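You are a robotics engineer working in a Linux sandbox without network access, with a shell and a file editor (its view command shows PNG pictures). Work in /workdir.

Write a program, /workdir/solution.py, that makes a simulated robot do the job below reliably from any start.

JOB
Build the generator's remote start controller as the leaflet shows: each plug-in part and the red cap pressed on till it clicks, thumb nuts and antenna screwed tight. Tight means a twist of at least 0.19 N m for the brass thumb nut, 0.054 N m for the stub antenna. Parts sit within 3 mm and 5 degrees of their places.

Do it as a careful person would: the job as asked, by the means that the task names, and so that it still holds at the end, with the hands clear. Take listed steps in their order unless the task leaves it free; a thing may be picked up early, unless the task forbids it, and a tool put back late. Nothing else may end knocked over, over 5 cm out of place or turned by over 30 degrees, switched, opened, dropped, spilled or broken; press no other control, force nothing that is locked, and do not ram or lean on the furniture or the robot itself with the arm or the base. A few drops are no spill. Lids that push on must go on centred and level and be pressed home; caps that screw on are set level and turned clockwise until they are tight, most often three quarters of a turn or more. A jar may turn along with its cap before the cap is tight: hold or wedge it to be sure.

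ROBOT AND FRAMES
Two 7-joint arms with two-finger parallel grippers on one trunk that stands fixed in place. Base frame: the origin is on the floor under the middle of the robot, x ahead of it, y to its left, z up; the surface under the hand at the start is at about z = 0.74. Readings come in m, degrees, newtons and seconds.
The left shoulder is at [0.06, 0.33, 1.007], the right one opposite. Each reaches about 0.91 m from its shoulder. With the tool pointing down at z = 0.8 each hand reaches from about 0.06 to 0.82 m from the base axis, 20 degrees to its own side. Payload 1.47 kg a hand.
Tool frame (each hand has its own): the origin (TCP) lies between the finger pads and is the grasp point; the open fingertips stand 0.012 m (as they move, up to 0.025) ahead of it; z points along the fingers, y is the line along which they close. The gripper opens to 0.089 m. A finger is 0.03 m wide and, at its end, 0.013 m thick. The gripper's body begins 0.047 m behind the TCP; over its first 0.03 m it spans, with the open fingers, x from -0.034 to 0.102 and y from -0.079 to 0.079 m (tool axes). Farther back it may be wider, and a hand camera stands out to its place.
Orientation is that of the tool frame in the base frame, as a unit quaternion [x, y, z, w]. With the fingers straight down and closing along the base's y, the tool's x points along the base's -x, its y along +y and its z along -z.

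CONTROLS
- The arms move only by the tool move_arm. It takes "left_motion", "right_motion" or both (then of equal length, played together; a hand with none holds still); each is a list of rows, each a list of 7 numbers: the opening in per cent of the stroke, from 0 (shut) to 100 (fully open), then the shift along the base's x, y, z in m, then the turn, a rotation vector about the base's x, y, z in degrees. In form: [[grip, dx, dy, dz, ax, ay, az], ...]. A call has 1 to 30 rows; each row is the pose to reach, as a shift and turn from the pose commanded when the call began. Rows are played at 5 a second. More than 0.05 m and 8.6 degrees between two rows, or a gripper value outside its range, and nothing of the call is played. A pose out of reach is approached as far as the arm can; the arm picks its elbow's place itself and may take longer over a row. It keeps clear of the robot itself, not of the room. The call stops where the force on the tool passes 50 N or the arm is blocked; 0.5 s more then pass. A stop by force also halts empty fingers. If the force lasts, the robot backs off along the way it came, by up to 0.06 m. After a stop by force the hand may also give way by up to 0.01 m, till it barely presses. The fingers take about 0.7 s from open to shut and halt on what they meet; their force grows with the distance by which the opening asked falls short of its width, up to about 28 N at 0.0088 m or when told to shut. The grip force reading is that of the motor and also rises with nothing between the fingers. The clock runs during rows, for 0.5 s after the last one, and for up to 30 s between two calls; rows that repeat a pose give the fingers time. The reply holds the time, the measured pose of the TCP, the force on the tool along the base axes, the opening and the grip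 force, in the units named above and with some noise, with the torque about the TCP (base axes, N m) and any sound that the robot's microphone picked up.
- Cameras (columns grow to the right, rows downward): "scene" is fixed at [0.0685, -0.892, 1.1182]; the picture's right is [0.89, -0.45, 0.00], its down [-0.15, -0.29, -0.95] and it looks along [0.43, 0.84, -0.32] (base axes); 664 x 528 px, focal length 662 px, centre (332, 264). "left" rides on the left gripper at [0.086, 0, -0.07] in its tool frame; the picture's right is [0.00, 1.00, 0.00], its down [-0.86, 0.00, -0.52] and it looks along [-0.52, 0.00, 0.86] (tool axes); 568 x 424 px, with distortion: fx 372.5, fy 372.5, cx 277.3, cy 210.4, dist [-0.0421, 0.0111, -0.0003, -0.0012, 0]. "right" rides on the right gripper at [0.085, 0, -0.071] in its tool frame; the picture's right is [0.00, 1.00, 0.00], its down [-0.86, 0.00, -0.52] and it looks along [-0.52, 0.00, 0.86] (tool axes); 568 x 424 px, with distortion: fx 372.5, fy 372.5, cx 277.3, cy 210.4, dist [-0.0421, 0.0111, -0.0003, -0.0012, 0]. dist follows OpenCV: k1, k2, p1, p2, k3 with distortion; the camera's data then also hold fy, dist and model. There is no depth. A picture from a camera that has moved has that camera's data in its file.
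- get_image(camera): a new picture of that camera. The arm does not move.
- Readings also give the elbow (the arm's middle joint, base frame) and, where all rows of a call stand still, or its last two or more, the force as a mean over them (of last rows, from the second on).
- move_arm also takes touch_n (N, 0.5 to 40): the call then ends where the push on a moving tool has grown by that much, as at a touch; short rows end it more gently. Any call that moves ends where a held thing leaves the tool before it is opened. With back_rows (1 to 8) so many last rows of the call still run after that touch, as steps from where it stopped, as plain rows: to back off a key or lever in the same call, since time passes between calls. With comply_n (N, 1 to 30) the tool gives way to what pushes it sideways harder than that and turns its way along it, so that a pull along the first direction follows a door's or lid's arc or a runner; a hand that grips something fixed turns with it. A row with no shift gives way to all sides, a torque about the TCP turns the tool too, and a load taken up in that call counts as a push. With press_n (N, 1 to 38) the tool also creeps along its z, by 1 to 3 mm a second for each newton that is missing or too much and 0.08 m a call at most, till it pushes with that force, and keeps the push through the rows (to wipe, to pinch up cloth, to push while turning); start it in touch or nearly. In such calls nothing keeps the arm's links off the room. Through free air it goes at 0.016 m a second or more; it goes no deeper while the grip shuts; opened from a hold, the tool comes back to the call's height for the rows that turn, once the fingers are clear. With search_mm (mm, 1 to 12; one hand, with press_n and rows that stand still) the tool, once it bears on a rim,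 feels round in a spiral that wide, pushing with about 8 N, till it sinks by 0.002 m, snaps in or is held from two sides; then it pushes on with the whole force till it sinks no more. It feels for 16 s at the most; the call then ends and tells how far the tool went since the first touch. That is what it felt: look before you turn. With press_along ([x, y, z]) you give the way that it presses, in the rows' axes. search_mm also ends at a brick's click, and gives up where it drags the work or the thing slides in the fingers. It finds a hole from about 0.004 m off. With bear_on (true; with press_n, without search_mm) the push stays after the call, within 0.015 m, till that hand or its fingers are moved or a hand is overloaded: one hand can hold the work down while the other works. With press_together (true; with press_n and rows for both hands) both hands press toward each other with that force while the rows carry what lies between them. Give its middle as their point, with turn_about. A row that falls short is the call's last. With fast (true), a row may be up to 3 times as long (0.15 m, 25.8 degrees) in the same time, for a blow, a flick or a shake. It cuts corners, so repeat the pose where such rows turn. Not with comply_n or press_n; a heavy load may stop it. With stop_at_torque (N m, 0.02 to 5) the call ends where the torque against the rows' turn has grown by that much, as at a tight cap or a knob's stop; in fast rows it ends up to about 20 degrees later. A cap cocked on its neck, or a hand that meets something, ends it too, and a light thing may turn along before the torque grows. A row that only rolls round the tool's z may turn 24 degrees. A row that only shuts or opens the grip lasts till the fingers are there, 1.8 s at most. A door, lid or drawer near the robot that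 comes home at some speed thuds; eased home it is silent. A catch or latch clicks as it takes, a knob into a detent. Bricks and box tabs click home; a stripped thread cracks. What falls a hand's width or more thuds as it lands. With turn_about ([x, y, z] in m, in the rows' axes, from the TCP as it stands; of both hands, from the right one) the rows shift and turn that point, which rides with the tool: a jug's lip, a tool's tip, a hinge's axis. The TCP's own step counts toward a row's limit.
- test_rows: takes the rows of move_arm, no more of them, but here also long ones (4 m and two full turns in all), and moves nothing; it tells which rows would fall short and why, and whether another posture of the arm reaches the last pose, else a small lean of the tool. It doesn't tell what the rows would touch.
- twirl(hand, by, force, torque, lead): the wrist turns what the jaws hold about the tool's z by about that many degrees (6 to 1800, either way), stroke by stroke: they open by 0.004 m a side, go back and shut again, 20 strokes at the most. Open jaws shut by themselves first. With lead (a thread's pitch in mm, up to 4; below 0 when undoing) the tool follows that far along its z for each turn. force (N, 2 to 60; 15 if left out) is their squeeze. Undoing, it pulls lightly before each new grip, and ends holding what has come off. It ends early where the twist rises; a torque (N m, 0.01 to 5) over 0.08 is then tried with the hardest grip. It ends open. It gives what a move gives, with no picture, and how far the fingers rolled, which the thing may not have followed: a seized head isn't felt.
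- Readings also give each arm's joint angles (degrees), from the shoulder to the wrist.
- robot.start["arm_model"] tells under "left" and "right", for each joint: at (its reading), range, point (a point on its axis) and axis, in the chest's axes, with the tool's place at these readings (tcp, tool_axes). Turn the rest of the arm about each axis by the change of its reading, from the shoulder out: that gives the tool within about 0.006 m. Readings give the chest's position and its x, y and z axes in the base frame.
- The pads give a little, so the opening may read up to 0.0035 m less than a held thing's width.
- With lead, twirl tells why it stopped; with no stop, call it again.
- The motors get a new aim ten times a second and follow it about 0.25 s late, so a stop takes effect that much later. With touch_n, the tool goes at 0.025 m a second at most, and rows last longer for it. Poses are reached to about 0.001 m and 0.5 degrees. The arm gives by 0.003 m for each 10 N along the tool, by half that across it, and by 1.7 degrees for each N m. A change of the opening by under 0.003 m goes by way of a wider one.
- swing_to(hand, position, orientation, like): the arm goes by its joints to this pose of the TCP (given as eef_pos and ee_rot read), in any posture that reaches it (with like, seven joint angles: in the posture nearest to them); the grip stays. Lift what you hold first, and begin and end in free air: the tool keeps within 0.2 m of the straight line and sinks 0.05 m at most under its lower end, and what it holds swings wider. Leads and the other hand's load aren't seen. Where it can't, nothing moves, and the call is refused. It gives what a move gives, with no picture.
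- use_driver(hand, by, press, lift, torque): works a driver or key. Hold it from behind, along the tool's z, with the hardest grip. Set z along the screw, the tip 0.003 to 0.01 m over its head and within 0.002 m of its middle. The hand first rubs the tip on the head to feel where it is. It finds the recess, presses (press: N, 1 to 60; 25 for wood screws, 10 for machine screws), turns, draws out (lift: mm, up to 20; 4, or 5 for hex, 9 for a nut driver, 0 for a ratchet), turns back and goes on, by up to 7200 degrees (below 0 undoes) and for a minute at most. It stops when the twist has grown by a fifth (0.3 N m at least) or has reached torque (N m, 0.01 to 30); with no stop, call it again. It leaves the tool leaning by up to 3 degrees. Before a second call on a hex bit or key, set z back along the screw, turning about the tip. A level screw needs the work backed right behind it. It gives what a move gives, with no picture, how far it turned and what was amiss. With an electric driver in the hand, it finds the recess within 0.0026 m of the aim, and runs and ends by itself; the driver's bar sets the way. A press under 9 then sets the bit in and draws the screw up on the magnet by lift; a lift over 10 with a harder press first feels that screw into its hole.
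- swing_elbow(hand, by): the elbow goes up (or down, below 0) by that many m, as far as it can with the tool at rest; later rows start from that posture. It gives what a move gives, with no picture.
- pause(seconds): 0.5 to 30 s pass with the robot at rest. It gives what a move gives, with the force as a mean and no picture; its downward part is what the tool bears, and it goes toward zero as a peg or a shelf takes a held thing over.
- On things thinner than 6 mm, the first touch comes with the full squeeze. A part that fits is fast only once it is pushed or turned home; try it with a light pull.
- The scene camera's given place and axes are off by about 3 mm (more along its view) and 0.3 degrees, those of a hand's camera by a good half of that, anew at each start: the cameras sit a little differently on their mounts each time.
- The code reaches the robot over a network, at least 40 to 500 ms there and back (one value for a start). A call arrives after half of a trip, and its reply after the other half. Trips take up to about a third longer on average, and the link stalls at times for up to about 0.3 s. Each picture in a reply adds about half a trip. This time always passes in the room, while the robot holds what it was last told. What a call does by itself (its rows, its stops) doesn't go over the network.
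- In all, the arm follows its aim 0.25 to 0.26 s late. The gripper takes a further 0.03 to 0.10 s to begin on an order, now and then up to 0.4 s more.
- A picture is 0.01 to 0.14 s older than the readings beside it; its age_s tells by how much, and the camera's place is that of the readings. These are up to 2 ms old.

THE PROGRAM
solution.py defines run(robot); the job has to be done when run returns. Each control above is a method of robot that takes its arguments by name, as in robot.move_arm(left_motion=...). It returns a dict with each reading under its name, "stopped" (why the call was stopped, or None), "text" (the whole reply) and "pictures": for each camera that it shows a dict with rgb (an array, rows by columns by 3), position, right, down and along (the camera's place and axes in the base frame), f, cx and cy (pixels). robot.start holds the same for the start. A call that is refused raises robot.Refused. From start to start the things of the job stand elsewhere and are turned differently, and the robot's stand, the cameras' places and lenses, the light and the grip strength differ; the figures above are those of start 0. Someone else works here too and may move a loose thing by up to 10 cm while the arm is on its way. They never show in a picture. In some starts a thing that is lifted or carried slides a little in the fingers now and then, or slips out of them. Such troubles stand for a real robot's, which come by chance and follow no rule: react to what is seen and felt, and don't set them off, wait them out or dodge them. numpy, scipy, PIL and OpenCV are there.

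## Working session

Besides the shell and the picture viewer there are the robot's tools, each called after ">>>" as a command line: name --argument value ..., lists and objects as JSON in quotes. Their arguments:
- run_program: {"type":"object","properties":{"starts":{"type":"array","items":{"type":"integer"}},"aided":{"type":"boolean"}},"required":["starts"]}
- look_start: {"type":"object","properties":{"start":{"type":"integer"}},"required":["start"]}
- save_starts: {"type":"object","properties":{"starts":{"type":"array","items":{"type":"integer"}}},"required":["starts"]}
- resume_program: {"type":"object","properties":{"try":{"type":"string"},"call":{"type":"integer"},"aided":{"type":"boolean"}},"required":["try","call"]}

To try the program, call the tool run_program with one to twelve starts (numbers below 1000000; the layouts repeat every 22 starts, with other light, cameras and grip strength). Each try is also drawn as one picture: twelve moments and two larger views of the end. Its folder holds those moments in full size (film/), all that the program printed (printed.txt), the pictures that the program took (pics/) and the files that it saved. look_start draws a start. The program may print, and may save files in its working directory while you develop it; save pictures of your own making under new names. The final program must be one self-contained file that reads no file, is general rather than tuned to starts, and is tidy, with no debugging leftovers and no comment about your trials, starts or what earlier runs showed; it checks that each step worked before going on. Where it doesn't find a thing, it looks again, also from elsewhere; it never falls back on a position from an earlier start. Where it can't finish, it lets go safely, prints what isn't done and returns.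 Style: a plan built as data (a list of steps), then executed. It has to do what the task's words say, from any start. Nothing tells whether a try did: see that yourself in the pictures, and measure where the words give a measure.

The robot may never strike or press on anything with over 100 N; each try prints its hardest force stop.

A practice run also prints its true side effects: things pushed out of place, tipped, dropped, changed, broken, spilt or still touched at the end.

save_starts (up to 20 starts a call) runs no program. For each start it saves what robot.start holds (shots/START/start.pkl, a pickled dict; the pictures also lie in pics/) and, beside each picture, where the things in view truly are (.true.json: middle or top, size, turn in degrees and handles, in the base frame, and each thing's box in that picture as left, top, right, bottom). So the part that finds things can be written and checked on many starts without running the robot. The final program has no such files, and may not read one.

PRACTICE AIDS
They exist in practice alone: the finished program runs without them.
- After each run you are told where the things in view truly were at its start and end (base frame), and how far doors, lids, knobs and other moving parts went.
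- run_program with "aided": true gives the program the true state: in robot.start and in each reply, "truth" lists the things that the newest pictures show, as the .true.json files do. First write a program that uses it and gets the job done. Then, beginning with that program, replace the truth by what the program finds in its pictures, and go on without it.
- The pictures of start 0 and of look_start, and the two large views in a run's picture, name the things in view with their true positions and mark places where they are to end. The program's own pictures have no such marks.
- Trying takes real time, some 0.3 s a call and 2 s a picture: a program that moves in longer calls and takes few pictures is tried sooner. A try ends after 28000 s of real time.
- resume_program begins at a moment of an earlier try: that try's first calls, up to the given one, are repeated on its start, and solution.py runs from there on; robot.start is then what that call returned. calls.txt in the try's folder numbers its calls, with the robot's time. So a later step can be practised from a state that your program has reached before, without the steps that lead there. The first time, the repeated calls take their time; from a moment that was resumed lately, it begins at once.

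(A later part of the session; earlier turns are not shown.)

```bash
cd /workdir; cat src/f_terrain.py src/j_grips.py src/e_kinds.py
```

```text
# ---------------------------------------------------------------- what stands on the table

class Thing:
    """A thing of some kind at a pose."""

    def __init__(self, kind, T):
        self.kind, self.name, self.shape, self.T = kind, kind.name, kind.shape, T
        self.fitted = self.sure = False
        self.moves = 0
        self.views = []
        self.raised = None

    @property
    def centre(self):
        return apply(self.T, self.shape.middle)

    def become(self, kind):
        """Turns out to be of another kind, in the same place."""
        self.__init__(kind, self.T @ shift(*(self.shape.middle - kind.shape.middle)))

    def relief(self):
        """The thing's top over the terrain's grid: its first cell and the heights."""
        if self.raised is None or self.raised[0] is not self.T:
            corners = Terrain.cells(apply(self.T, self.shape.corners))
            first = corners.min(0)
            tops = np.zeros(corners.max(0) - first + 1)
            for solid in self.shape.bulk:
                cells = Terrain.cells(apply(self.T, solid.corners))
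                (i0, j0), (i1, j1) = cells.min(0), cells.max(0) + 1
                x, y = Terrain.ORIGIN[0] + MM * np.arange(i0, i1)[:, None], Terrain.ORIGIN[1] + MM * np.arange(j0, j1)
                normals = solid.normals @ self.T[:3, :3].T
                top, bottom = np.inf, -np.inf
                for n, offset in zip(normals, solid.offsets + normals @ self.T[:3, 3]):
                    z = (offset + 0.3 * MM * np.hypot(n[0], n[1]) - n[0] * x - n[1] * y) / (n[2] if abs(n[2]) > 1e-6 else 1e-6)
                    top, bottom = (np.minimum(top, z), bottom) if n[2] >= -1e-6 else (top, np.maximum(bottom, z))
                part = tops[i0 - first[0]:i1 - first[0], j0 - first[1]:j1 - first[1]]
                np.maximum(part, np.where(top >= bottom, top, 0), out=part)
            self.raised = self.T, first, np.round(tops / Terrain.UNIT).astype(np.int16)
        return self.raised[1:]


class Terrain:
    """The height of the table and the things on it, on a 1 mm grid, widened by several radii."""
    ORIGIN, SIZE, UNIT = np.array([0.0, -0.85]), np.array([1200, 1700]), 0.1 * MM
    RADII = (1, 2, 3, 5, 8, 14, 22)

    def __init__(self, table, things):
        self.table = table
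        heights = np.full(self.SIZE, round(table / self.UNIT), np.int16)
        for thing in things:
            (i, j), tops = thing.relief()
            part = heights[i:i + tops.shape[0], j:j + tops.shape[1]]
            np.maximum(part, tops, out=part)
        self.layers = {0: heights}
        for radius in range(1, self.RADII[-1] + 1):
            heights = cv2.dilate(heights, cv2.getStructuringElement(cv2.MORPH_CROSS if radius % 2 else cv2.MORPH_RECT, (3, 3)))
            if radius in self.RADII:
                self.layers[radius] = heights

    @classmethod
    def cells(cls, points):
        return np.clip(((points[..., :2] - cls.ORIGIN) / MM + 0.5).astype(int), 0, cls.SIZE - 1)

    def height(self, points, radius=0):
        cells = self.cells(points)
        return self.layers[radius][cells[..., 0], cells[..., 1]] * self.UNIT

    def room(self, points, steep=1.0, radii=(0, 5, 8, 14, 22)):
        """The clearance of each set of points (sets x points x 3). Room below them counts `steep` times."""
        cells = self.cells(points) @ (self.SIZE[1], 1)
        room = np.full(points.shape[:-2], -np.inf)
        for radius in radii:
            above = (points[..., 2] - self.layers[radius].ravel()[cells] * self.UNIT).min(-1)
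            room = np.maximum(room, np.minimum(radius * MM, steep * above))
        return room

# ---------------------------------------------------------------- ways to hold things

PAD_HALF, PAD_LENGTH = 15 * MM, 36 * MM
STEEPEST = 63
FIRM = 0.45
FINE = (1, 2, 3, 5)


def tool_axes(closing, lean):
    """The tool's orientation with the fingers closing along a level line, leaning about it from straight down."""
    return rot(closing, lean) @ np.array([np.cross(closing, -Z), closing, -Z]).T


def square_ways(thing, most_lean=180):
    """Pairs of the thing's pose and a tool orientation in that frame at which the pads lie flat on it."""
    kind, T = thing.kind, thing.T
    if not kind.round:
        leans = [lean for lean in range(-180, 180, 5) if abs(lean) <= most_lean]
        return [(T, tool_axes(heading(yaw), lean)) for yaw in range(0, 360, 90) for lean in leans]
    T = T @ turn(Z, math.degrees(math.atan2(T[2, 1], T[2, 0])))
    leans = [lean for lean in range(-180, 180, 10) if abs(lean) <= most_lean]
    return [(twin, tool_axes(side * Y, lean)) for twin in T @ kind.symmetries[:12] for side in SIDES for lean in leans]


def rough_ways(thing):
    """The same for pinching it from any side, just to get it out of where it lies."""
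    return [(thing.T, thing.T[:3, :3].T @ tool_axes(heading(yaw), lean)) for yaw in range(0, 360, 10) for lean in range(-45, 46, 15)]


@functools.cache
def finger_sweep(width_mm, slack_mm):
    """Points on the fingers as they close from `slack_mm` beside a thing onto it; the first eight are their tips' corners."""
    inner, outer = width_mm / 2 + 0.5, width_mm / 2 + slack_mm + 12.5
    points = [(x, y, 0) for x in (-15, 15) for y in (inner, outer)]
    points += [(x, y, 0) for x in np.linspace(-10, 10, 5) for y in (inner, (inner + outer) / 2, outer)]
    points += [(x, y, -z) for x in (-15, 15) for y in (inner, outer) for z in (4, 8, 13, 19, 26, 33)]
    points += [(x, y, -z) for x in (-15, 15) for y in np.linspace(inner, outer, 4)[1:3] for z in (0, 8, 19)]
    return np.array([(x, side * y, z) for x, y, z in points for side in SIDES]) * MM + fingertip(width_mm * MM) * Z


def hold_on(points, tips):
    """How well a pad covers the points that it presses on, for each place of its tip."""
    x, _, z = np.moveaxis(points[::1 + len(points) // 50] - tips[:, None], 2, 0)
    inside = np.minimum(PAD_HALF - np.abs(x), np.minimum(-z, z + PAD_LENGTH))
    return np.minimum(inside.max(1) / (8 * MM), 1) + np.minimum(np.mean(inside > 0, 1), 0.7)


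def grips_on(kind, ways, terrain):
    """Grips that reach down on a thing as far as the terrain lets them, or less far."""
    asides = np.array([0] if kind.large else [-9, -4.5, 0, 4.5, 9] if kind.round else range(-18, 19, 3)) * MM
    backs = np.array([0, 1.5, 3, 5, 7, 9, 11, 14, 18]) * MM
    rows = []
    for way, (T, R) in enumerate(ways):
        up, local = T[2, :3] @ R, kind.handle_points @ R
        low, high = local[:, 1].min(), local[:, 1].max()
        width = round((high - low) / MM)
        if -up[2] < math.cos(math.radians(STEEPEST)) or abs(up[1]) > 0.7 or width > 75:
            continue
        sides = [local[np.abs(local[:, 1] - y) < MM] for y in (low, high)]
        middle = (sides[0].mean(0) + sides[1].mean(0)) / 2
        down, ahead = unit(-up * (1, 0, 1)), fingertip(width * MM) * Z
        tips = [middle[0], (low + high) / 2, middle[2]] + asides[:, None] * np.cross(Y, down)
        fingers = (finger_sweep(width, 1.5) + (tips - ahead)[:, None]) @ R.T
        placed = apply(T, fingers)
        drops = np.minimum((placed[..., 2] - terrain.height(placed, 1)).min(1) - 0.8 * MM,
                           (fingers[..., 2].min(1) - kind.floor) / max(T[2, 2], 0.01))
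        tips = (tips[:, None] + (drops[:, None] - backs)[..., None] * down).reshape(-1, 3)
        holds = np.minimum(*(hold_on(side, tips) for side in sides))
        skew = np.linalg.norm((sides[0].mean(0) - sides[1].mean(0))[::2]) / (high - low)
        firmness = holds - skew - np.abs(tips[:, 0] - middle[0]) / (60 * MM)
        rows += [(T, pose(R, R @ (tips[k] - ahead)), width, firmness[k], way) for k in np.flatnonzero(holds > 0.3)]
    if not rows:
        return None
    return SimpleNamespace(**dict(zip(('starts', 'poses', 'widths', 'firmness', 'ways'), map(np.array, zip(*rows)))))


def rate_tools(arm, terrain, tools, widths, ways, slack_mm, tilt_cost):
    """How good each pose of the tool is, by tilt, room and reach (minus infinity: not possible)."""
    merit = -tilt_cost * (1 - tilt_of(tools) / 180) * 2
    room = np.where(tilt_of(tools) > 180 - STEEPEST, 5 * MM, 0)
    for stage, width in itertools.product(range(3), np.unique(widths)):
        chosen = np.flatnonzero((widths == width) & (room > 0.9 * MM))
        if len(chosen) and stage < 2:
            points = finger_sweep(width, slack_mm)[:None if stage else 8]
            room[chosen] = terrain.room(apply(tools[chosen], points), 3, FINE)
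        elif len(chosen):
            room[chosen] = np.minimum(room[chosen], terrain.room(apply(tools[chosen], palm_outline(width)), 1, (3, 8)) * 0.63)
    merit = np.where(room > 0.9 * MM, merit + np.sqrt(np.maximum(room, 0) / (5 * MM)), -np.inf)
    chosen = np.flatnonzero(np.isfinite(merit))
    if arm and len(chosen):
        _, first, way = np.unique(ways[chosen], return_index=True, return_inverse=True)
        merit[chosen] += arm.ease(terrain, tools[chosen[first]])[way]
    return merit


def rate_taking(arm, terrain, grips, chosen):
    """The merits of the chosen grips where the thing lies, firmness included."""
    tools = grips.starts[chosen] @ grips.poses[chosen]
    return grips.firmness[chosen] + rate_tools(arm, terrain, tools, grips.widths[chosen], grips.ways[chosen], 1.5, 0.5)


def rate_at(arm, terrain, grips, chosen, places, tilt_cost):
    """The merits of the chosen grips with the thing at each of some places (grips x places)."""
    g, p = (index.ravel() for index in np.meshgrid(chosen, np.arange(len(places)), indexing='ij'))
    ways = grips.ways[g] * len(places) + p
    return rate_tools(arm, terrain, places[p] @ grips.poses[g], grips.widths[g], ways, 2, tilt_cost).reshape(len(chosen), len(places))


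def best_of(grips, chosen, merits, count):
    """The places in `chosen` of the best grips, two of each way at the most."""
    order, taken = np.argsort(-merits)[:np.isfinite(merits).sum()], collections.Counter()
    kept = []
    for k in order:
        taken[grips.ways[chosen[k]]] += 1
        if taken[grips.ways[chosen[k]]] <= 2 and len(kept) < count:
            kept.append(k)
    return np.array(kept, int)


def planned_grip(arm, terrain, grips, k, goal, merit):
    """A grip to carry out, with the fingers as far open as the room beside the thing allows."""
    tool, width = grips.starts[k] @ grips.poses[k], grips.widths[k]
    rooms = {slack: terrain.room(apply(tool, finger_sweep(width, slack)), 20, FINE) for slack in (6, 4.5, 3, 2.2, 1.5)}
    slack = max(rooms, key=lambda slack: min(slack * MM, 1.3 * rooms[slack]))
    return SimpleNamespace(arm=arm, start=grips.starts[k], pose=grips.poses[k], width=width * MM, slack=slack * MM,
                           goal=goal, merit=merit, firmness=grips.firmness[k])


def direct_grip(arms, terrain, thing, goals, most_lean):
    """The best grip for taking a thing from where it lies to one of the goals, or None."""
    grips, options = grips_on(thing.kind, square_ways(thing, most_lean), terrain), []
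    for arm in arms if grips else ():
        taking = rate_taking(arm, terrain, grips, slice(None))
        if thing.kind is ANTENNA:
            taking[np.linalg.norm(grips.poses[:, :2, 3], axis=1) > MM] = -np.inf
        chosen = np.argsort(-taking)[:min(np.isfinite(taking).sum(), 6000 // len(goals))]
        if len(chosen):
            merits = taking[chosen, None] + rate_at(arm, terrain, grips, chosen, goals, 1.5)
            k, goal = np.unravel_index(merits.argmax(), merits.shape)
            if np.isfinite(merits.max()):
                options.append(planned_grip(arm, terrain, grips, chosen[k], goals[goal], merits.max()))
    return max(options, key=lambda grip: grip.merit, default=None)


def laid_down(kind, T):
    """A thing in T's orientation, lying on the plane z = 0 with its middle over the origin."""
    T = pose(T[:3, :3])
    return shift(*-apply(T, kind.shape.middle)[:2], -apply(T, kind.shape.corners)[:, 2].min()) @ T


@functools.cache
def bare_floor():
    return Terrain(0.0, [])


@functools.cache
def stages_of(kind):
    """The ways to leave a kind of part lying, each with the grips that take it from there."""
    stages = []
    for rest in kind.rests:
        T, upright = laid_down(kind, rest), tilt_of(rest) < 1
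        if kind.footing(-Z) > 3 * MM if upright else 70 < tilt_of(rest) < 110:
            grips = grips_on(kind, square_ways(Thing(kind, T), 0 if upright else 60), bare_floor())
            tools = SimpleNamespace(poses=grips.starts @ grips.poses, widths=grips.widths, ways=grips.ways)
            stages.append(SimpleNamespace(T=T, upright=upright, grips=grips, tools=tools,
                                          taking=rate_taking(None, bare_floor(), grips, slice(None))))
    return stages


def ways_on(arms, terrain, stage, goals, most_lean):
    """How to go on from a stage: (arm, grips, their worth) for taking the part to a goal, or for standing it up."""
    grips, options = stage.grips, []
    leans, usable = 180 - tilt_of(grips.poses), np.isfinite(stage.taking) & (grips.firmness > FIRM)
    for arm in arms:
        chosen = np.flatnonzero(usable & (leans < most_lean + 1))
        if len(goals) and len(chosen):
            chosen = chosen[best_of(grips, chosen, stage.taking[chosen], 24) if len(goals) > 2 else slice(None)]
            options.append((arm, chosen, grips.firmness[chosen] + rate_at(arm, terrain, grips, chosen, goals, 1.5).max(1) + 1))
        if not stage.upright:
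            chosen = np.flatnonzero(usable)
            options.append((arm, chosen, grips.firmness[chosen] - 0.02 * np.abs(leans[chosen] - 40) - 1.5))
    best = [best_of(grips, chosen, worth + stage.taking[chosen] - grips.firmness[chosen], 10) for _, chosen, worth in options]
    return [(arm, chosen[k], worth[k]) for (arm, chosen, worth), k in zip(options, best) if len(k)]


def staging_grip(arms, terrain, thing, spots, goals, most_lean, rough=False, gap=0.0):
    """The best grip for laying a part on one of the free spots so that it is better to take from there, or None.

    A rough grip lays it down as it lay; with a gap it is let go that far above the spot."""
    kind, options = thing.kind, []
    grips = grips_on(kind, rough_ways(thing) if rough else square_ways(thing), terrain)
    if not grips:
        return None
    takings = {arm: rate_taking(arm, terrain, grips, slice(None)) for arm in arms}
    yaws = np.array([turn(Z, yaw) for yaw in range(0, 360, 20)])
    for stage in [SimpleNamespace(T=laid_down(kind, thing.T), upright=False)] if rough else stages_of(kind):
        onward = [] if rough else ways_on(arms, terrain, stage, goals, most_lean)

        @functools.cache
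        def prospects(spot):
            worths = [np.full(len(yaws), 3.0 if stage.upright else -2.0)]
            for next_arm, chosen, worth in onward:
                worths.append((worth[:, None] + rate_at(next_arm, terrain, stage.tools, chosen, shift(*spot) @ yaws, 0.5)).max(0))
            return np.max(worths, 0)

        for (arm, taking), twin in itertools.product(takings.items(), kind.symmetries[:1 if rough else None:12 if kind.round else 1]):
            usable, laid = np.flatnonzero(np.isfinite(taking)), shift(z=gap) @ stage.T @ twin
            first = usable[best_of(grips, usable, taking[usable] + rate_at(None, bare_floor(), grips, usable, laid[None], 0.5)[:, 0], 10)]
            for spot, worth in spots[arm] if len(first) else ():
                places = shift(*spot) @ yaws @ laid
                merits = taking[first, None] + rate_at(arm, terrain, grips, first, places, 0.5)
                if np.isfinite(merits.max()):
                    merits += prospects(tuple(spot)) + worth - thing.moves * (not stage.upright)
                    k, place = np.unravel_index(merits.argmax(), merits.shape)
                    options.append(planned_grip(arm, terrain, grips, first[k], places[place], merits.max()))
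    return max(options, key=lambda grip: grip.merit, default=None)

# ---------------------------------------------------------------- kinds of things

class Kind:
    """A kind of thing.

    key: the material it is spotted by; folds: in how many turns about z it looks the same; level: the height at
    which a large thing is sought; handle: the solid to hold it by, with the fingers above `floor`."""

    def __init__(self, name, shape, key, folds=1, count=1, level=0, handle=None, floor=-1e3):
        self.name, self.shape, self.key, self.count = name, shape, key, count
        self.level, self.handle, self.floor = level * MM, handle, floor * MM
        self.large, self.round = shape.radius > 0.06, folds > 2
        self.symmetries = np.array([turn(Z, 360 * k / folds) for k in range(folds)])

    def key_point(self):
        """The middle of what shows of the key material."""
        skin = self.shape.skin
        weights = (skin.materials == self.key) * (np.maximum(skin.areas[:, 2], 0) if self.large else np.linalg.norm(skin.areas, axis=1))
        return weights @ skin.points / weights.sum()

    def handle_points(self):
        solids = self.shape.bulk if self.handle is None else [self.shape.solids[self.handle]]
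        shape = Shape(solids, 4)
        return np.vstack([shape.corners, shape.edges.points[::2], shape.skin.points])

    def weight_point(self):
        return np.average([s.corners.mean(0) for s in self.shape.bulk], 0, [ConvexHull(s.corners).volume for s in self.shape.bulk])

    def footing(self, down):
        """How far inside its points of support it has its weight when it lies with `down` downward."""
        points = (self.shape.corners - self.weight_point) @ align(down, -Z).T
        feet = points[points[:, 2] < points[:, 2].min() + 0.1 * MM, :2]
        return (feet @ np.array([heading(a)[:2] for a in range(0, 360, 5)]).T).max(0).min()

    def rests(self):
        """The orientations in which it stays put on a level surface, the upright one first."""
        downs = ConvexHull(self.shape.corners).equations[:, :3]
        footings, kept = [self.footing(down) for down in downs], []
        for down, footing in sorted(zip(downs, footings), key=lambda pair: -pair[1]):
            down = np.round(down) if np.abs(down).max() > 0.9997 else down
            down = np.array([np.hypot(*down[:2]), 0, down[2]]) if self.round else down
            if footing > 0.3 * MM and all((self.symmetries[:, :3, :3] @ known @ down).max() < 0.98 for known in kept):
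                kept.append(down)
        return np.array([pose(align(down, -Z)) for down in sorted(kept, key=lambda down: down[2])])


BASE = Kind('base', base_shape(), 'grey', level=15)
TRAY = Kind('tray', tray_shape(), 'wood', level=18)
PEG_BOARD = Kind('peg board', peg_board_shape(), 'wood', level=16)
LEAFLET = Kind('leaflet', leaflet_shape(), 'paper')
BOARD = Kind('circuit board', board_shape(), 'pcb', level=9, handle=1, floor=SOCKET_TOP + 1.5)
COVER = Kind('clear cover', cover_shape(), 'yellow', handle=1, floor=COVER_TOP + 2)
FUSES = {c: Kind(f'{c} blade fuse', fuse_shape(c), c, folds=2) for c in FUSE_X}
BLOCKS = {c: Kind(f'{c} terminal block', block_shape(c), c) for c in BLOCK_X}
MODULES = {c: Kind(f'{c} {use} module', module_shape(c), c) for c, use in (('blue', 'wireless'), ('red', 'timer'))}
RELAY = Kind('cube relay', relay_shape(), 'black', folds=2, count=4)
NUT = Kind('brass thumb nut', nut_shape(), 'brass', folds=24, count=4)
CAP = Kind('red mushroom cap', cap_shape(), 'red', folds=24)
ANTENNA = Kind('stub antenna', antenna_shape(), 'black', folds=24, handle=2, floor=30)
PARTS = [*FUSES.values(), *BLOCKS.values(), *MODULES.values(), RELAY, NUT, CAP, ANTENNA]
```

```bash
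cd /workdir; cat x_dev.py x_all.py; cat src/c_models.py
```

```text
# ======================= development harness
import time,json,os,pickle,traceback
cv2.setNumThreads(1)
LOG=open('log.txt','w')
T0=time.time()
def log(*a):
    print(*a,file=LOG,flush=True)
np.set_printoptions(precision=4,suppress=True,linewidth=200)
START=int(os.getcwd().split('start')[-1].split('_')[0]) if 'start' in os.getcwd() else 0
KINDS={k.name:k for k in [BOARD,COVER,RELAY,NUT,CAP,ANTENNA,*FUSES.values(),*BLOCKS.values(),*MODULES.values()]}
class Spy:
    """logs every call"""
    def __init__(s,robot):
        s.robot=robot; s.Refused=robot.Refused; s.start=robot.start; s.n=0; s.truths=[]; s.truth=robot.start.get('truth'); s.pics=[]; s.last=robot.start
    def __getattr__(s,name):
        f=getattr(s.robot,name)
        def g(**kw):
            s.n+=1
            h=kw.get('hand') or kw.get('camera') or ('left' if 'left_motion' in kw else 'right')
            if h=='scene': h='right'
            try: r=f(**kw)
            except s.Refused as e:
                log(s.n,name,'REFUSED',e); raise
            if name!='get_image': s.last=r
            extra=[l for l in r['text'].split('\n') if l.strip() and not l.startswith(('left_','right_','chest','time_s','left j','right j'))]
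            opts={k:(np.round(v,3).tolist() if not isinstance(v,(str,bool)) else v) for k,v in kw.items() if 'motion' not in k and k not in('hand','camera','position','orientation','like')}
            rows=kw.get(h+'_motion')
            if rows: opts['n']=len(rows); opts['to']=[round(rows[-1][0])]+np.round(np.array(rows[-1][1:])*[1e3,1e3,1e3,1,1,1],1).tolist()
            if name=='get_image':
                log(s.n,'pic',h[0])
                s.pics.append((s.n,h,s.last[h+'_finger_gap']))
                if r.get('truth') is not None: s.truth=r['truth']; s.truths.append((s.n,r['truth']))
            else:
                log(s.n,name[:5],h[0],r['time_s'],opts or '','p',(np.array(r[h+'_eef_pos'])*1e3).round(1).tolist(),'F',list(r[h+'_contact_force']),'T',list(r[h+'_torque']),'g',round(r[h+'_finger_gap']*1e3,1),r[h+'_grasp_force'],*[e.replace('the commanded pose now lies on the row\'s line, as far along as the tool got','').replace('the force on the tool changed by as much as was asked','TOUCH') for e in extra])
            return r
        return g
def saved_truth():
    th={}
    for c in ['scene','left','right']:
        for t in json.load(open(f'/workdir/shots/{START%22}/pics/000_{c}.true.json'))['things']: th[(t['name'],tuple(t['centre']))]=t
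    return list(th.values())
def rough_world(st):
    """things from the saved truth, upright guesses"""
    for t in saved_truth():
        k=KINDS[t['name']]
        R=rot(Z,t['yaw'])@rot(Y,t['tilt'])
        st.things.append(Thing(k,pose(R,t['centre'])@shift(*-k.shape.middle)))
    cover=[t for t in st.things if t.kind is COVER][0]
    c=cover.centre
    base=Thing(BASE,pose(rot(Z,-90),(c[0]-0.235,c[1],0.74)))
    st.things+=[base,Thing(LEAFLET,pose(rot(Z,-90),(c[0]+0.10,c[1],0.74))),Thing(TRAY,base.T@shift(0.32,0.01))]
    return base
BYNAME={k.name:k for k in [BASE,TRAY,PEG_BOARD,LEAFLET,BOARD,COVER,*PARTS]}
def mm(T): return (step_between(np.eye(4),T)*np.r_[[1000]*3,[57.3]*3]).round(2).tolist()
def save(S,spy,tag):
    st=dict(n=spy.n,table=S.table,things=[(t.name,t.T,t.fitted) for t in S.things],start=spy.first,
            arms=[(a.camera.fix,a.camera.balance,a.camera.room,a.mount,a.opening,S.things.index(a.load) if a.load else None,a.hold) for a in S.arms])
    pickle.dump(st,open(f'/workdir/states/{START}_{tag}.pkl','wb')); log('SAVED',tag,'call',spy.n)
def restore(robot,tag,cls):
    st=pickle.load(open(f'/workdir/states/{START}_{tag}.pkl','rb'))
    spy=Spy(robot); now=spy.start; spy.start=spy.first=st['start']; S=cls(spy); spy.n=st['n']
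    S.table=st['table']; S.things=[]
    for n,T,f in st['things']: S.things.append(Thing(BYNAME[n],T)); S.things[-1].fitted=S.things[-1].sure=f
    r=robot.pause(seconds=0.5); spy.n+=1; spy.last=r
    for a,(fix,bal,room,mount,op,load,hold) in zip(S.arms,st['arms']):
        a.camera.fix,a.camera.balance,a.camera.room,a.mount,a.opening,a.hold=fix,bal,room,mount,op,hold
        a.camera.materials=material_densities(bal); a.load=None if load is None else S.things[load]; a.read(r)
    return spy,S
def known_world(robot,cls):
    spy=Spy(robot); spy.first=robot.start; S=cls(spy); C=pickle.load(open('/workdir/cal.pkl','rb'))[START]
    S.table=0.74
    S.things=[Thing(BYNAME[n],T) for n,T in C['things']+pickle.load(open('/workdir/parts.pkl','rb'))[START]]
    for a in S.arms:
        a.camera.fix,a.camera.balance=C[a.name][1:]
        learn_colours(a.camera,[View(robot.start['pictures'][a.name],a.camera)])
    return spy,S
def seat(kind,k=0):
    if kind is RELAY: return shift(RELAY_X[k]*MM,RELAY_Y*MM,SOCKET_TOP*MM)
    for D,Xs,y in ((FUSES,FUSE_X,0),(BLOCKS,BLOCK_X,FRONT_Y),(MODULES,MODULE_X,FRONT_Y)):
        for c,kk in D.items():
            if kk is kind: return shift(Xs[c]*MM,y*MM,SOCKET_TOP*MM)
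def shot(view,things,tag,scale=2):
    im=cv2.resize(view.rgb[...,::-1],None,fx=scale,fy=scale,interpolation=cv2.INTER_CUBIC)
    for k,t in enumerate(things):
        s,T=t.shape,t.T
        seen=s.edges_seen(apply(inv(T),view.eye)); P=s.edges.points[seen]; d=s.edges.spans[seen]*0.25
        ok=view.shows(apply(T,P))
        a=(view.project(apply(T,P-d))+0.5)*scale-0.5; b=(view.project(apply(T,P+d))+0.5)*scale-0.5
        for p,q in zip(a[ok],b[ok]): cv2.line(im,tuple((p*16).astype(int)),tuple((q*16).astype(int)),(255,255,0) if k==0 else (255,0,255),1,cv2.LINE_AA,4)
    c=((view.project(things[0].centre)+0.5)*scale).astype(int); h=150 if not things[0].kind.large else 2000
    cv2.imwrite(f'o_{tag}.jpg',im[max(c[1]-h,0):max(c[1]+h,10),max(c[0]-h,0):max(c[0]+h,10)][::-1,::-1] if 0<c[0]<1100 and 0<c[1]<840 else im)
def vs_truth(spy,thing):
    c=[t for t in spy.truth or () if t['name']==thing.name]
    if not c: return ''
    t=min(c,key=lambda t:np.linalg.norm(t['centre']-thing.centre))
    return f"TRUTH d {((thing.centre-t['centre'])*1e3).round(1).tolist()} tilt {tilt_of(thing.T):.0f}/{t['tilt']} yaw {yaw_of(thing.T):.0f}/{t['yaw']:.0f}"
def pack(v,S):
    return dict(png=cv2.imencode('.png',v.rgb)[1],stated=v.stated,f=v.f,centre=v.centre,dist=v.dist,cam=int(v.camera is S.right.camera),gripper=[(s.__dict__,T) for s,T in v.gripper.placed])
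class Dev(Job):
    """the job with logs and overlays"""
    def n(s): return s.left.robot.n
    def vs(s,thing): return vs_truth(s.left.robot,thing)
    def inspect(s,thing):
        T=thing.T; t0=time.process_time()
        try: Job.inspect(s,thing)
        finally:
            sup=s.support(thing,thing.views) if thing.kind.large else assess(thing.shape,thing.T,[Evidence(v,s.lying(thing)) for v in thing.views]).support
            log('INSPECT',thing.name,'at',(thing.centre*1e3).round().tolist(),'tilt',round(float(tilt_of(thing.T)),1),'moved',round(float(distance(T,thing.T))*1e3,1),'support',round(float(sup),2),'cpu',round(time.process_time()-t0),s.vs(thing))
            for k,v in enumerate(thing.views): shot(v,[thing],f'{s.n():03d}_insp{k}')
            s.dump('insp',thing,T,thing.views)
    def take(s,thing,grip):
        log('TAKE',thing.name,grip.arm.name,'tilt',round(180-float(tilt_of(grip.start@grip.pose))),round(180-float(tilt_of(grip.goal@grip.pose))),'firm',round(grip.firmness,2),'slack',grip.slack,'width',grip.width,'goal',mm(grip.goal)[:3],round(float(tilt_of(grip.goal))))
        Job.take(s,thing,grip)
    def still_there(s,thing,view):
        ok=Job.still_there(s,thing,view)
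        if not ok: s.dump('there',thing,thing.T,[view]); shot(view,[thing],f'{s.n():03d}_there')
        if not thing.kind.large:
            f=assess(thing.shape,thing.T,[Evidence(view,s.lying(thing))]); log('THERE',ok,round(float(f.area)),round(float(f.odds),1),round(float(f.support),2),s.vs(thing))
        else: log('THERE',ok,round(s.support(thing,[view]),2),s.vs(thing))
        return ok
    def rise(s,thing,seat,views):
        r=Job.rise(s,thing,seat,views); t=Thing(thing.kind,shift(z=r or 0)@seat)
        f=assess(t.shape,t.T,[Evidence(view,s.lying(thing)) for view in views]); log('RISE',r if r is None else round(r*1e3,1),len(views),round(float(f.area)),round(float(f.odds),1),round(float(f.support),2),s.vs(t))
        shot(views[0],[t],f'{s.n():03d}_rise'); s.dump('rise',thing,seat,views); return r
    def dump(s,tag,thing,T,views,**more):
        pickle.dump(dict(name=thing.name,T=T,views=[pack(v,s) for v in views],things=[(t.name,t.T,t.fitted) for t in s.lying(thing)],truth=s.left.robot.truth,
            cams=[(a.camera.fix,a.camera.balance) for a in s.arms],**more),open(f'd_{s.n():04d}_{tag}.pkl','wb'))
    def longest_roll(s,placed,tips):
        r=Job.longest_roll(s,placed,tips); log('ROLL',round(yaw_of(r[0])),r[1]); return r
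    def twist(s,*a,**k):
        r=Job.twist(s,*a,**k); log('TWIST',r); return r
    def push(s,arm,thing):
        log('PUSH'); Job.push(s,arm,thing)
    def measure_hold(s,arm):
        h=arm.hold; pic=arm.picture; views=[]
        arm.picture=lambda:(views.append(pic()),views[-1])[1]
        try: Job.measure_hold(s,arm)
        finally: del arm.picture
        t=arm.load; s.dump('hold',t,arm.tool@h,views,tool=arm.tool,source=arm.source); f=assess(t.shape,t.T,[Evidence(views[0],s.lying(),True)])
        log('HOLD',(step_between(h@shift(*t.shape.middle),arm.hold@shift(*t.shape.middle))*np.r_[[1000]*3,[57.3]*3]).round(1).tolist(),round(float(f.area)),round(float(f.odds),1),round(float(f.support),2),s.vs(t)); shot(views[0],[t],f'{s.n():03d}_hold')
    def height(s,arm,goal):
        h=Job.height(s,arm,goal); log('HEIGHT',round(h*1e3,1),'off',((arm.load.T[:2,3]-goal[:2,3])*1e3).round(1)); return h
    def release(s,arm,slack):
        log('RELEASE',arm.load.name,mm(arm.tool@arm.hold)); Job.release(s,arm,slack)
    def recover(s,trouble):
        log('RECOVER',trouble); Job.recover(s,trouble)
def do_steps(S,spy,steps):
    for k in steps:
        step=PLAN[k]; log('=== STEP',k,step.kind.name,'cpu',round(time.process_time()))
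        try: S.carry_out(step)
        except Trouble as e: log('GAVE UP',e); print('GAVE UP',k,e); S.recover(None)
        save(S,spy,f's{k}')
    S.finish()
def guarded(f):
    def run(robot):
        try: f(robot)
        except Exception: log(traceback.format_exc()); print(traceback.format_exc()[-600:])
    return run
@guarded
def run(robot):
    spy=Spy(robot); spy.first=robot.start; S=Dev(spy); S.TRIES=5; bad=[]
    S.survey(); log('SURVEYED',spy.last['time_s'],'cpu',round(time.process_time()),'missing',[k.name for k in S.missing()]); save(S,spy,'s-1')
    for t in S.things: log('THING',t.name,(t.centre*1e3).round().tolist(),round(float(tilt_of(t.T))))
    for k,step in enumerate(PLAN):
        if 2200<=START<4400 and k<15: continue
        log('=== STEP',k,step.kind.name,'cpu',round(time.process_time()))
        try: S.carry_out(step); save(S,spy,f's{k}')
        except Trouble as e:
            log('GAVE UP',e); bad.append(k)
            try: S.recover(None)
            except Trouble as e: log('RECOVER FAILED',e)
            if k in (0,15) or len(bad)>3: break
    print('ALL DONE' if not bad else f'GAVE UP {bad}')
    S.finish()

# ---------------------------------------------------------------- the things of the job
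# Each has x to the right and y away from the robot when it is in its place. A part's
# origin is the middle of the face that it rests on there.

SIDES = (-1, 1)
CORNERS = list(itertools.product(SIDES, SIDES))
PLATE_TOP, POST_TOP, SOCKET_TOP, BOARD_TOP, COVER_TOP, EAR_TOP, TRAY_TOP = 18, 28, 16.2, 2.2, 70, 3.5, 20
BOARD_STUD, EAR_STUD = 87, 148
RELAY_X, RELAY_Y, FRONT_Y = (-66, -22, 22, 66), 46, -48
FUSE_X = {'yellow': -58, 'green': -33, 'red': 33, 'blue': 58}
BLOCK_X, BLOCK_POLES = {'green': -66, 'orange': -24}, {'green': 4, 'orange': 3}
MODULE_X = {'blue': 21, 'red': 66}
CAP_STEM, ANTENNA_STUD = (-75, -45), (80, 50)
TRAY_SLOTS = (-78, -26, 26, 78)


def base_shape():
    solids = [box('wood', 349, 199.4, 0, 12), box('grey', 230.3, 170.3, 12, PLATE_TOP), patch('yellow', 100.4, 12, 12, 0, -93.6),
              disc('metal', 4.8, POST_TOP, 35.4, -93, 62)]
    for a in SIDES:
        solids += [box('grey', 47.2, 31.2, 12, PLATE_TOP, a * 138.3), disc('metal', 4.8, PLATE_TOP, 35.2, a * EAR_STUD),
                   disc('grey', 12, PLATE_TOP, POST_TOP, a * BOARD_STUD), disc('metal', 5, POST_TOP, 43.1, a * BOARD_STUD),
                   patch('hole', 1.8, 147.8, PLATE_TOP + 0.3, a * 110.45), patch('hole', 207.6, 1.8, PLATE_TOP + 0.3, 0, a * 80.45)]
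    for a, b in CORNERS:
        solids += [disc('grey', 12, PLATE_TOP, POST_TOP, a * 93, b * 62), spot('metal', 5.8, PLATE_TOP, a * 40, b * 55)]
    return Shape(solids, 9)


def board_shape():
    top = SOCKET_TOP
    solids = [box('pcb', 199.8, 139.3, 0, BOARD_TOP), box('metal', 24, 26, BOARD_TOP, 30)]
    solids += [spot('any', 8, BOARD_TOP, x, y) for x, y in ((-BOARD_STUD, 0), (BOARD_STUD, 0), (-93, 62))]
    for x in RELAY_X:
        solids += [box('cream', 27.5, 29.8, BOARD_TOP, top, x, RELAY_Y)]
        solids += [patch('hole', 5.6, 2.2, top, x + a * 5.6, RELAY_Y + b * 7) for a, b in CORNERS]
    for colour, x in FUSE_X.items():
        solids += [box('black', 13.2, 31, BOARD_TOP, top, x)]
        for b in SIDES:
            solids += [box(colour, 13.2, 1.7, BOARD_TOP, top, x, b * 16.35), patch('hole', 2.3, 9, top, x, b * 8)]
    for colour, x in BLOCK_X.items():
        width = 7.6 * BLOCK_POLES[colour]
        solids += [box(colour, width + 7.7, 17.8, BOARD_TOP, top, x, FRONT_Y), patch('hole', width - 3, 9.2, top, x, FRONT_Y)]
    for x in MODULE_X.values():
        solids += [box('black', 39.7, 27.7, BOARD_TOP, top, x, FRONT_Y),
                   patch('hole', 25.7, 2.9, top, x, FRONT_Y + 8), patch('hole', 15.6, 2.9, top, x, FRONT_Y - 8)]
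    return Shape(solids, 6)


def cover_shape():
    top = COVER_TOP
    solids = [box('clear', 228, 168, 0, top), box('grey', 68.3, 16.1, top, 89.3),
              disc('yellow', 42, top, 74.9, *CAP_STEM), disc('black', 7.7, 74.9, 84.4, *CAP_STEM),
              disc('brass', 13, top, 72.8, *ANTENNA_STUD), disc('brass', 5, 72.8, 81.1, *ANTENNA_STUD)]
    for a in SIDES:
        solids += [box('grey', 228, 2, 0, 6, 0, a * 83), box('grey', 2, 164, 0, 6, a * 113),
                   box('grey', 47.8, 30, 0, EAR_TOP, a * 137.9), spot('hole', 8, EAR_TOP, a * EAR_STUD)]
    return Shape(solids, 6)


def tray_shape():
    solids = [box('wood', 220, 220, 2, TRAY_TOP)]
    for x in TRAY_SLOTS:
        solids += [patch('slot', 17.3, 16.9, TRAY_TOP, x, 75), patch('slot', 2.7, 25.8, TRAY_TOP, x)]
    for x, width, depth in ((-80, 28.1, 9.3), (-28, 20.3, 9.3), (23, 25.6, 19.1), (80, 25.6, 19.1)):
        solids += [patch('slot', width, depth, TRAY_TOP, x, -75)]
    return Shape(solids, 10)


def peg_board_shape():
    pegs = [(x, -30) for x in (-84, -28, 28, 84)] + [(-50, 30), (50, 30)]
    return Shape([box('wood', 220, 120, 1, 18)] + [disc('wood', 4.5, 18, 26, *p) for p in pegs], 10)


def leaflet_shape():
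    return Shape([box('paper', 424, 210, 0, 264, 0, 105, top=(424, 4, 0, 160))], 24)


def relay_shape():
    return Shape([box('black', 21, 27.3, 3.3, 31.9), box('cream', 21.8, 28, 0, 3.3), patch('black', 19, 25, -0.05),
                  patch('print', 16, 14, 31.9)] + [box('metal', 4.6, 1, -8, 0, a * 5.5, b * 7) for a, b in CORNERS], 4)


def fuse_shape(colour):
    return Shape([box(colour, 6.6, 28.5, 0, 18.2), box(colour, 8.6, 29.1, 18.2, 21.6)]
                 + [box('metal', 0.8, 8, -11.1, 0, 0, b * 8) for b in SIDES], 3.5)


def block_shape(colour):
    poles = BLOCK_POLES[colour]
    solids = [box(colour, 7.6 * poles - 0.4, 14.7, 0, 17.8), box(colour, 7.6 * poles - 4.6, 7.3, -8, 0)]
    for x in 7.6 * (np.arange(poles) - (poles - 1) / 2):
        solids += [disc('metal', 4.8, 17.8, 18.7, x, 2.1, top=3.8), box('hole', 4.8, 0.05, 5, 12, x, -7.375)]
    return Shape(solids, 3.5)


def module_shape(colour):
    on_top = {'blue': [box('metal', 18.4, 17.8, 9.7, 13.6, -5.2)],
              'red': [box('black', 12, 16, 9.7, 13.6, -8), disc('cream', 9.8, 9.7, 13.5, 9)]}
    return Shape([box('black', 30, 22.8, 0, 7.9), box(colour, 35.9, 26, 7.9, 9.7), box('metal', 24, 1.2, -7.3, 0, 0, 8),
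                  box('metal', 14, 1.2, -7.3, 0, 0, -8)] + on_top[colour], 3.5)


def nut_shape():
    return Shape([disc('brass', 13.6, 0, 4.7), disc('brass', 24.6, 4.7, 13.4), disc('brass', 24.6, 13.4, 14.4, top=23.4),
                  spot('hole', 6.5, 14.4), spot('hole', 6.5, -0.05)], 3.5)


def cap_shape():
    return Shape([disc('red', 20, 0, 12), disc('red', 37.6, 12, 19.6), disc('red', 37.6, 19.6, 24.2, top=18), spot('hole', 8, -0.05)], 4.5)


def antenna_shape():
    return Shape([disc('black', 14, 0, 22), disc('black', 14, 22, 27.5, top=9.7), disc('black', 9.7, 27.5, 85, top=8.2)], 4)


def fingertip(gap):
    """How far the fingertips stand ahead of the TCP at an opening."""
    return (math.sqrt(55 ** 2 - (gap / MM / 2 - 8.9) ** 2) - 30) * MM


@functools.cache
def fingers_shape(gap_mm):
    tip, solids = fingertip(gap_mm * MM) / MM, []
    for b in SIDES:
        y = gap_mm / 2
        solids += [box('black', 31, 7, tip - 38, tip, 0, b * (y + 3.5)), box('black', 15, 6, tip - 38, tip - 3, 0, b * (y + 10))]
    return Shape(solids, 4)


def knuckles(gap_mm):
    tip, y = fingertip(gap_mm * MM) / MM, gap_mm / 2
    return [box('black', 30, 32, tip - 70, tip - 33, 0, b * (y + 16), top=(30, 15, 0, b * (y + 7.5))) for b in SIDES]


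@functools.cache
def palm_shape(gap_mm):
    """The gripper behind its fingers, with the camera and the wrist."""
    solids = [box('grey', 76, 96, -155, -45, top=(65, 104, -1.5, 0)), disc('grey', 78, -270, -155), box('black', 16, 176, -86, -40),
              box('black', 26, 38, -120, -80, -44), box('black', 38, 28, -97, -64, 93), box('black', 40, 12, -120, -88, 55)]
    return Shape(solids + knuckles(gap_mm), 11)


@functools.cache
def palm_outline(gap_mm):
    """Points on the front of the gripper's body, about 10 mm apart."""
    points = palm_shape(10 * math.ceil(gap_mm / 10)).outside
    points = points[points[:, 2] > -0.13]
    return points[np.unique(np.round(points / (14 * MM)), axis=0, return_index=True)[1]]


@functools.cache
def gripper_outline(gap_mm):
    return np.vstack([fingers_shape(gap_mm).outside[::4], palm_shape(10 * math.ceil(gap_mm / 10)).outside[::2]])
```

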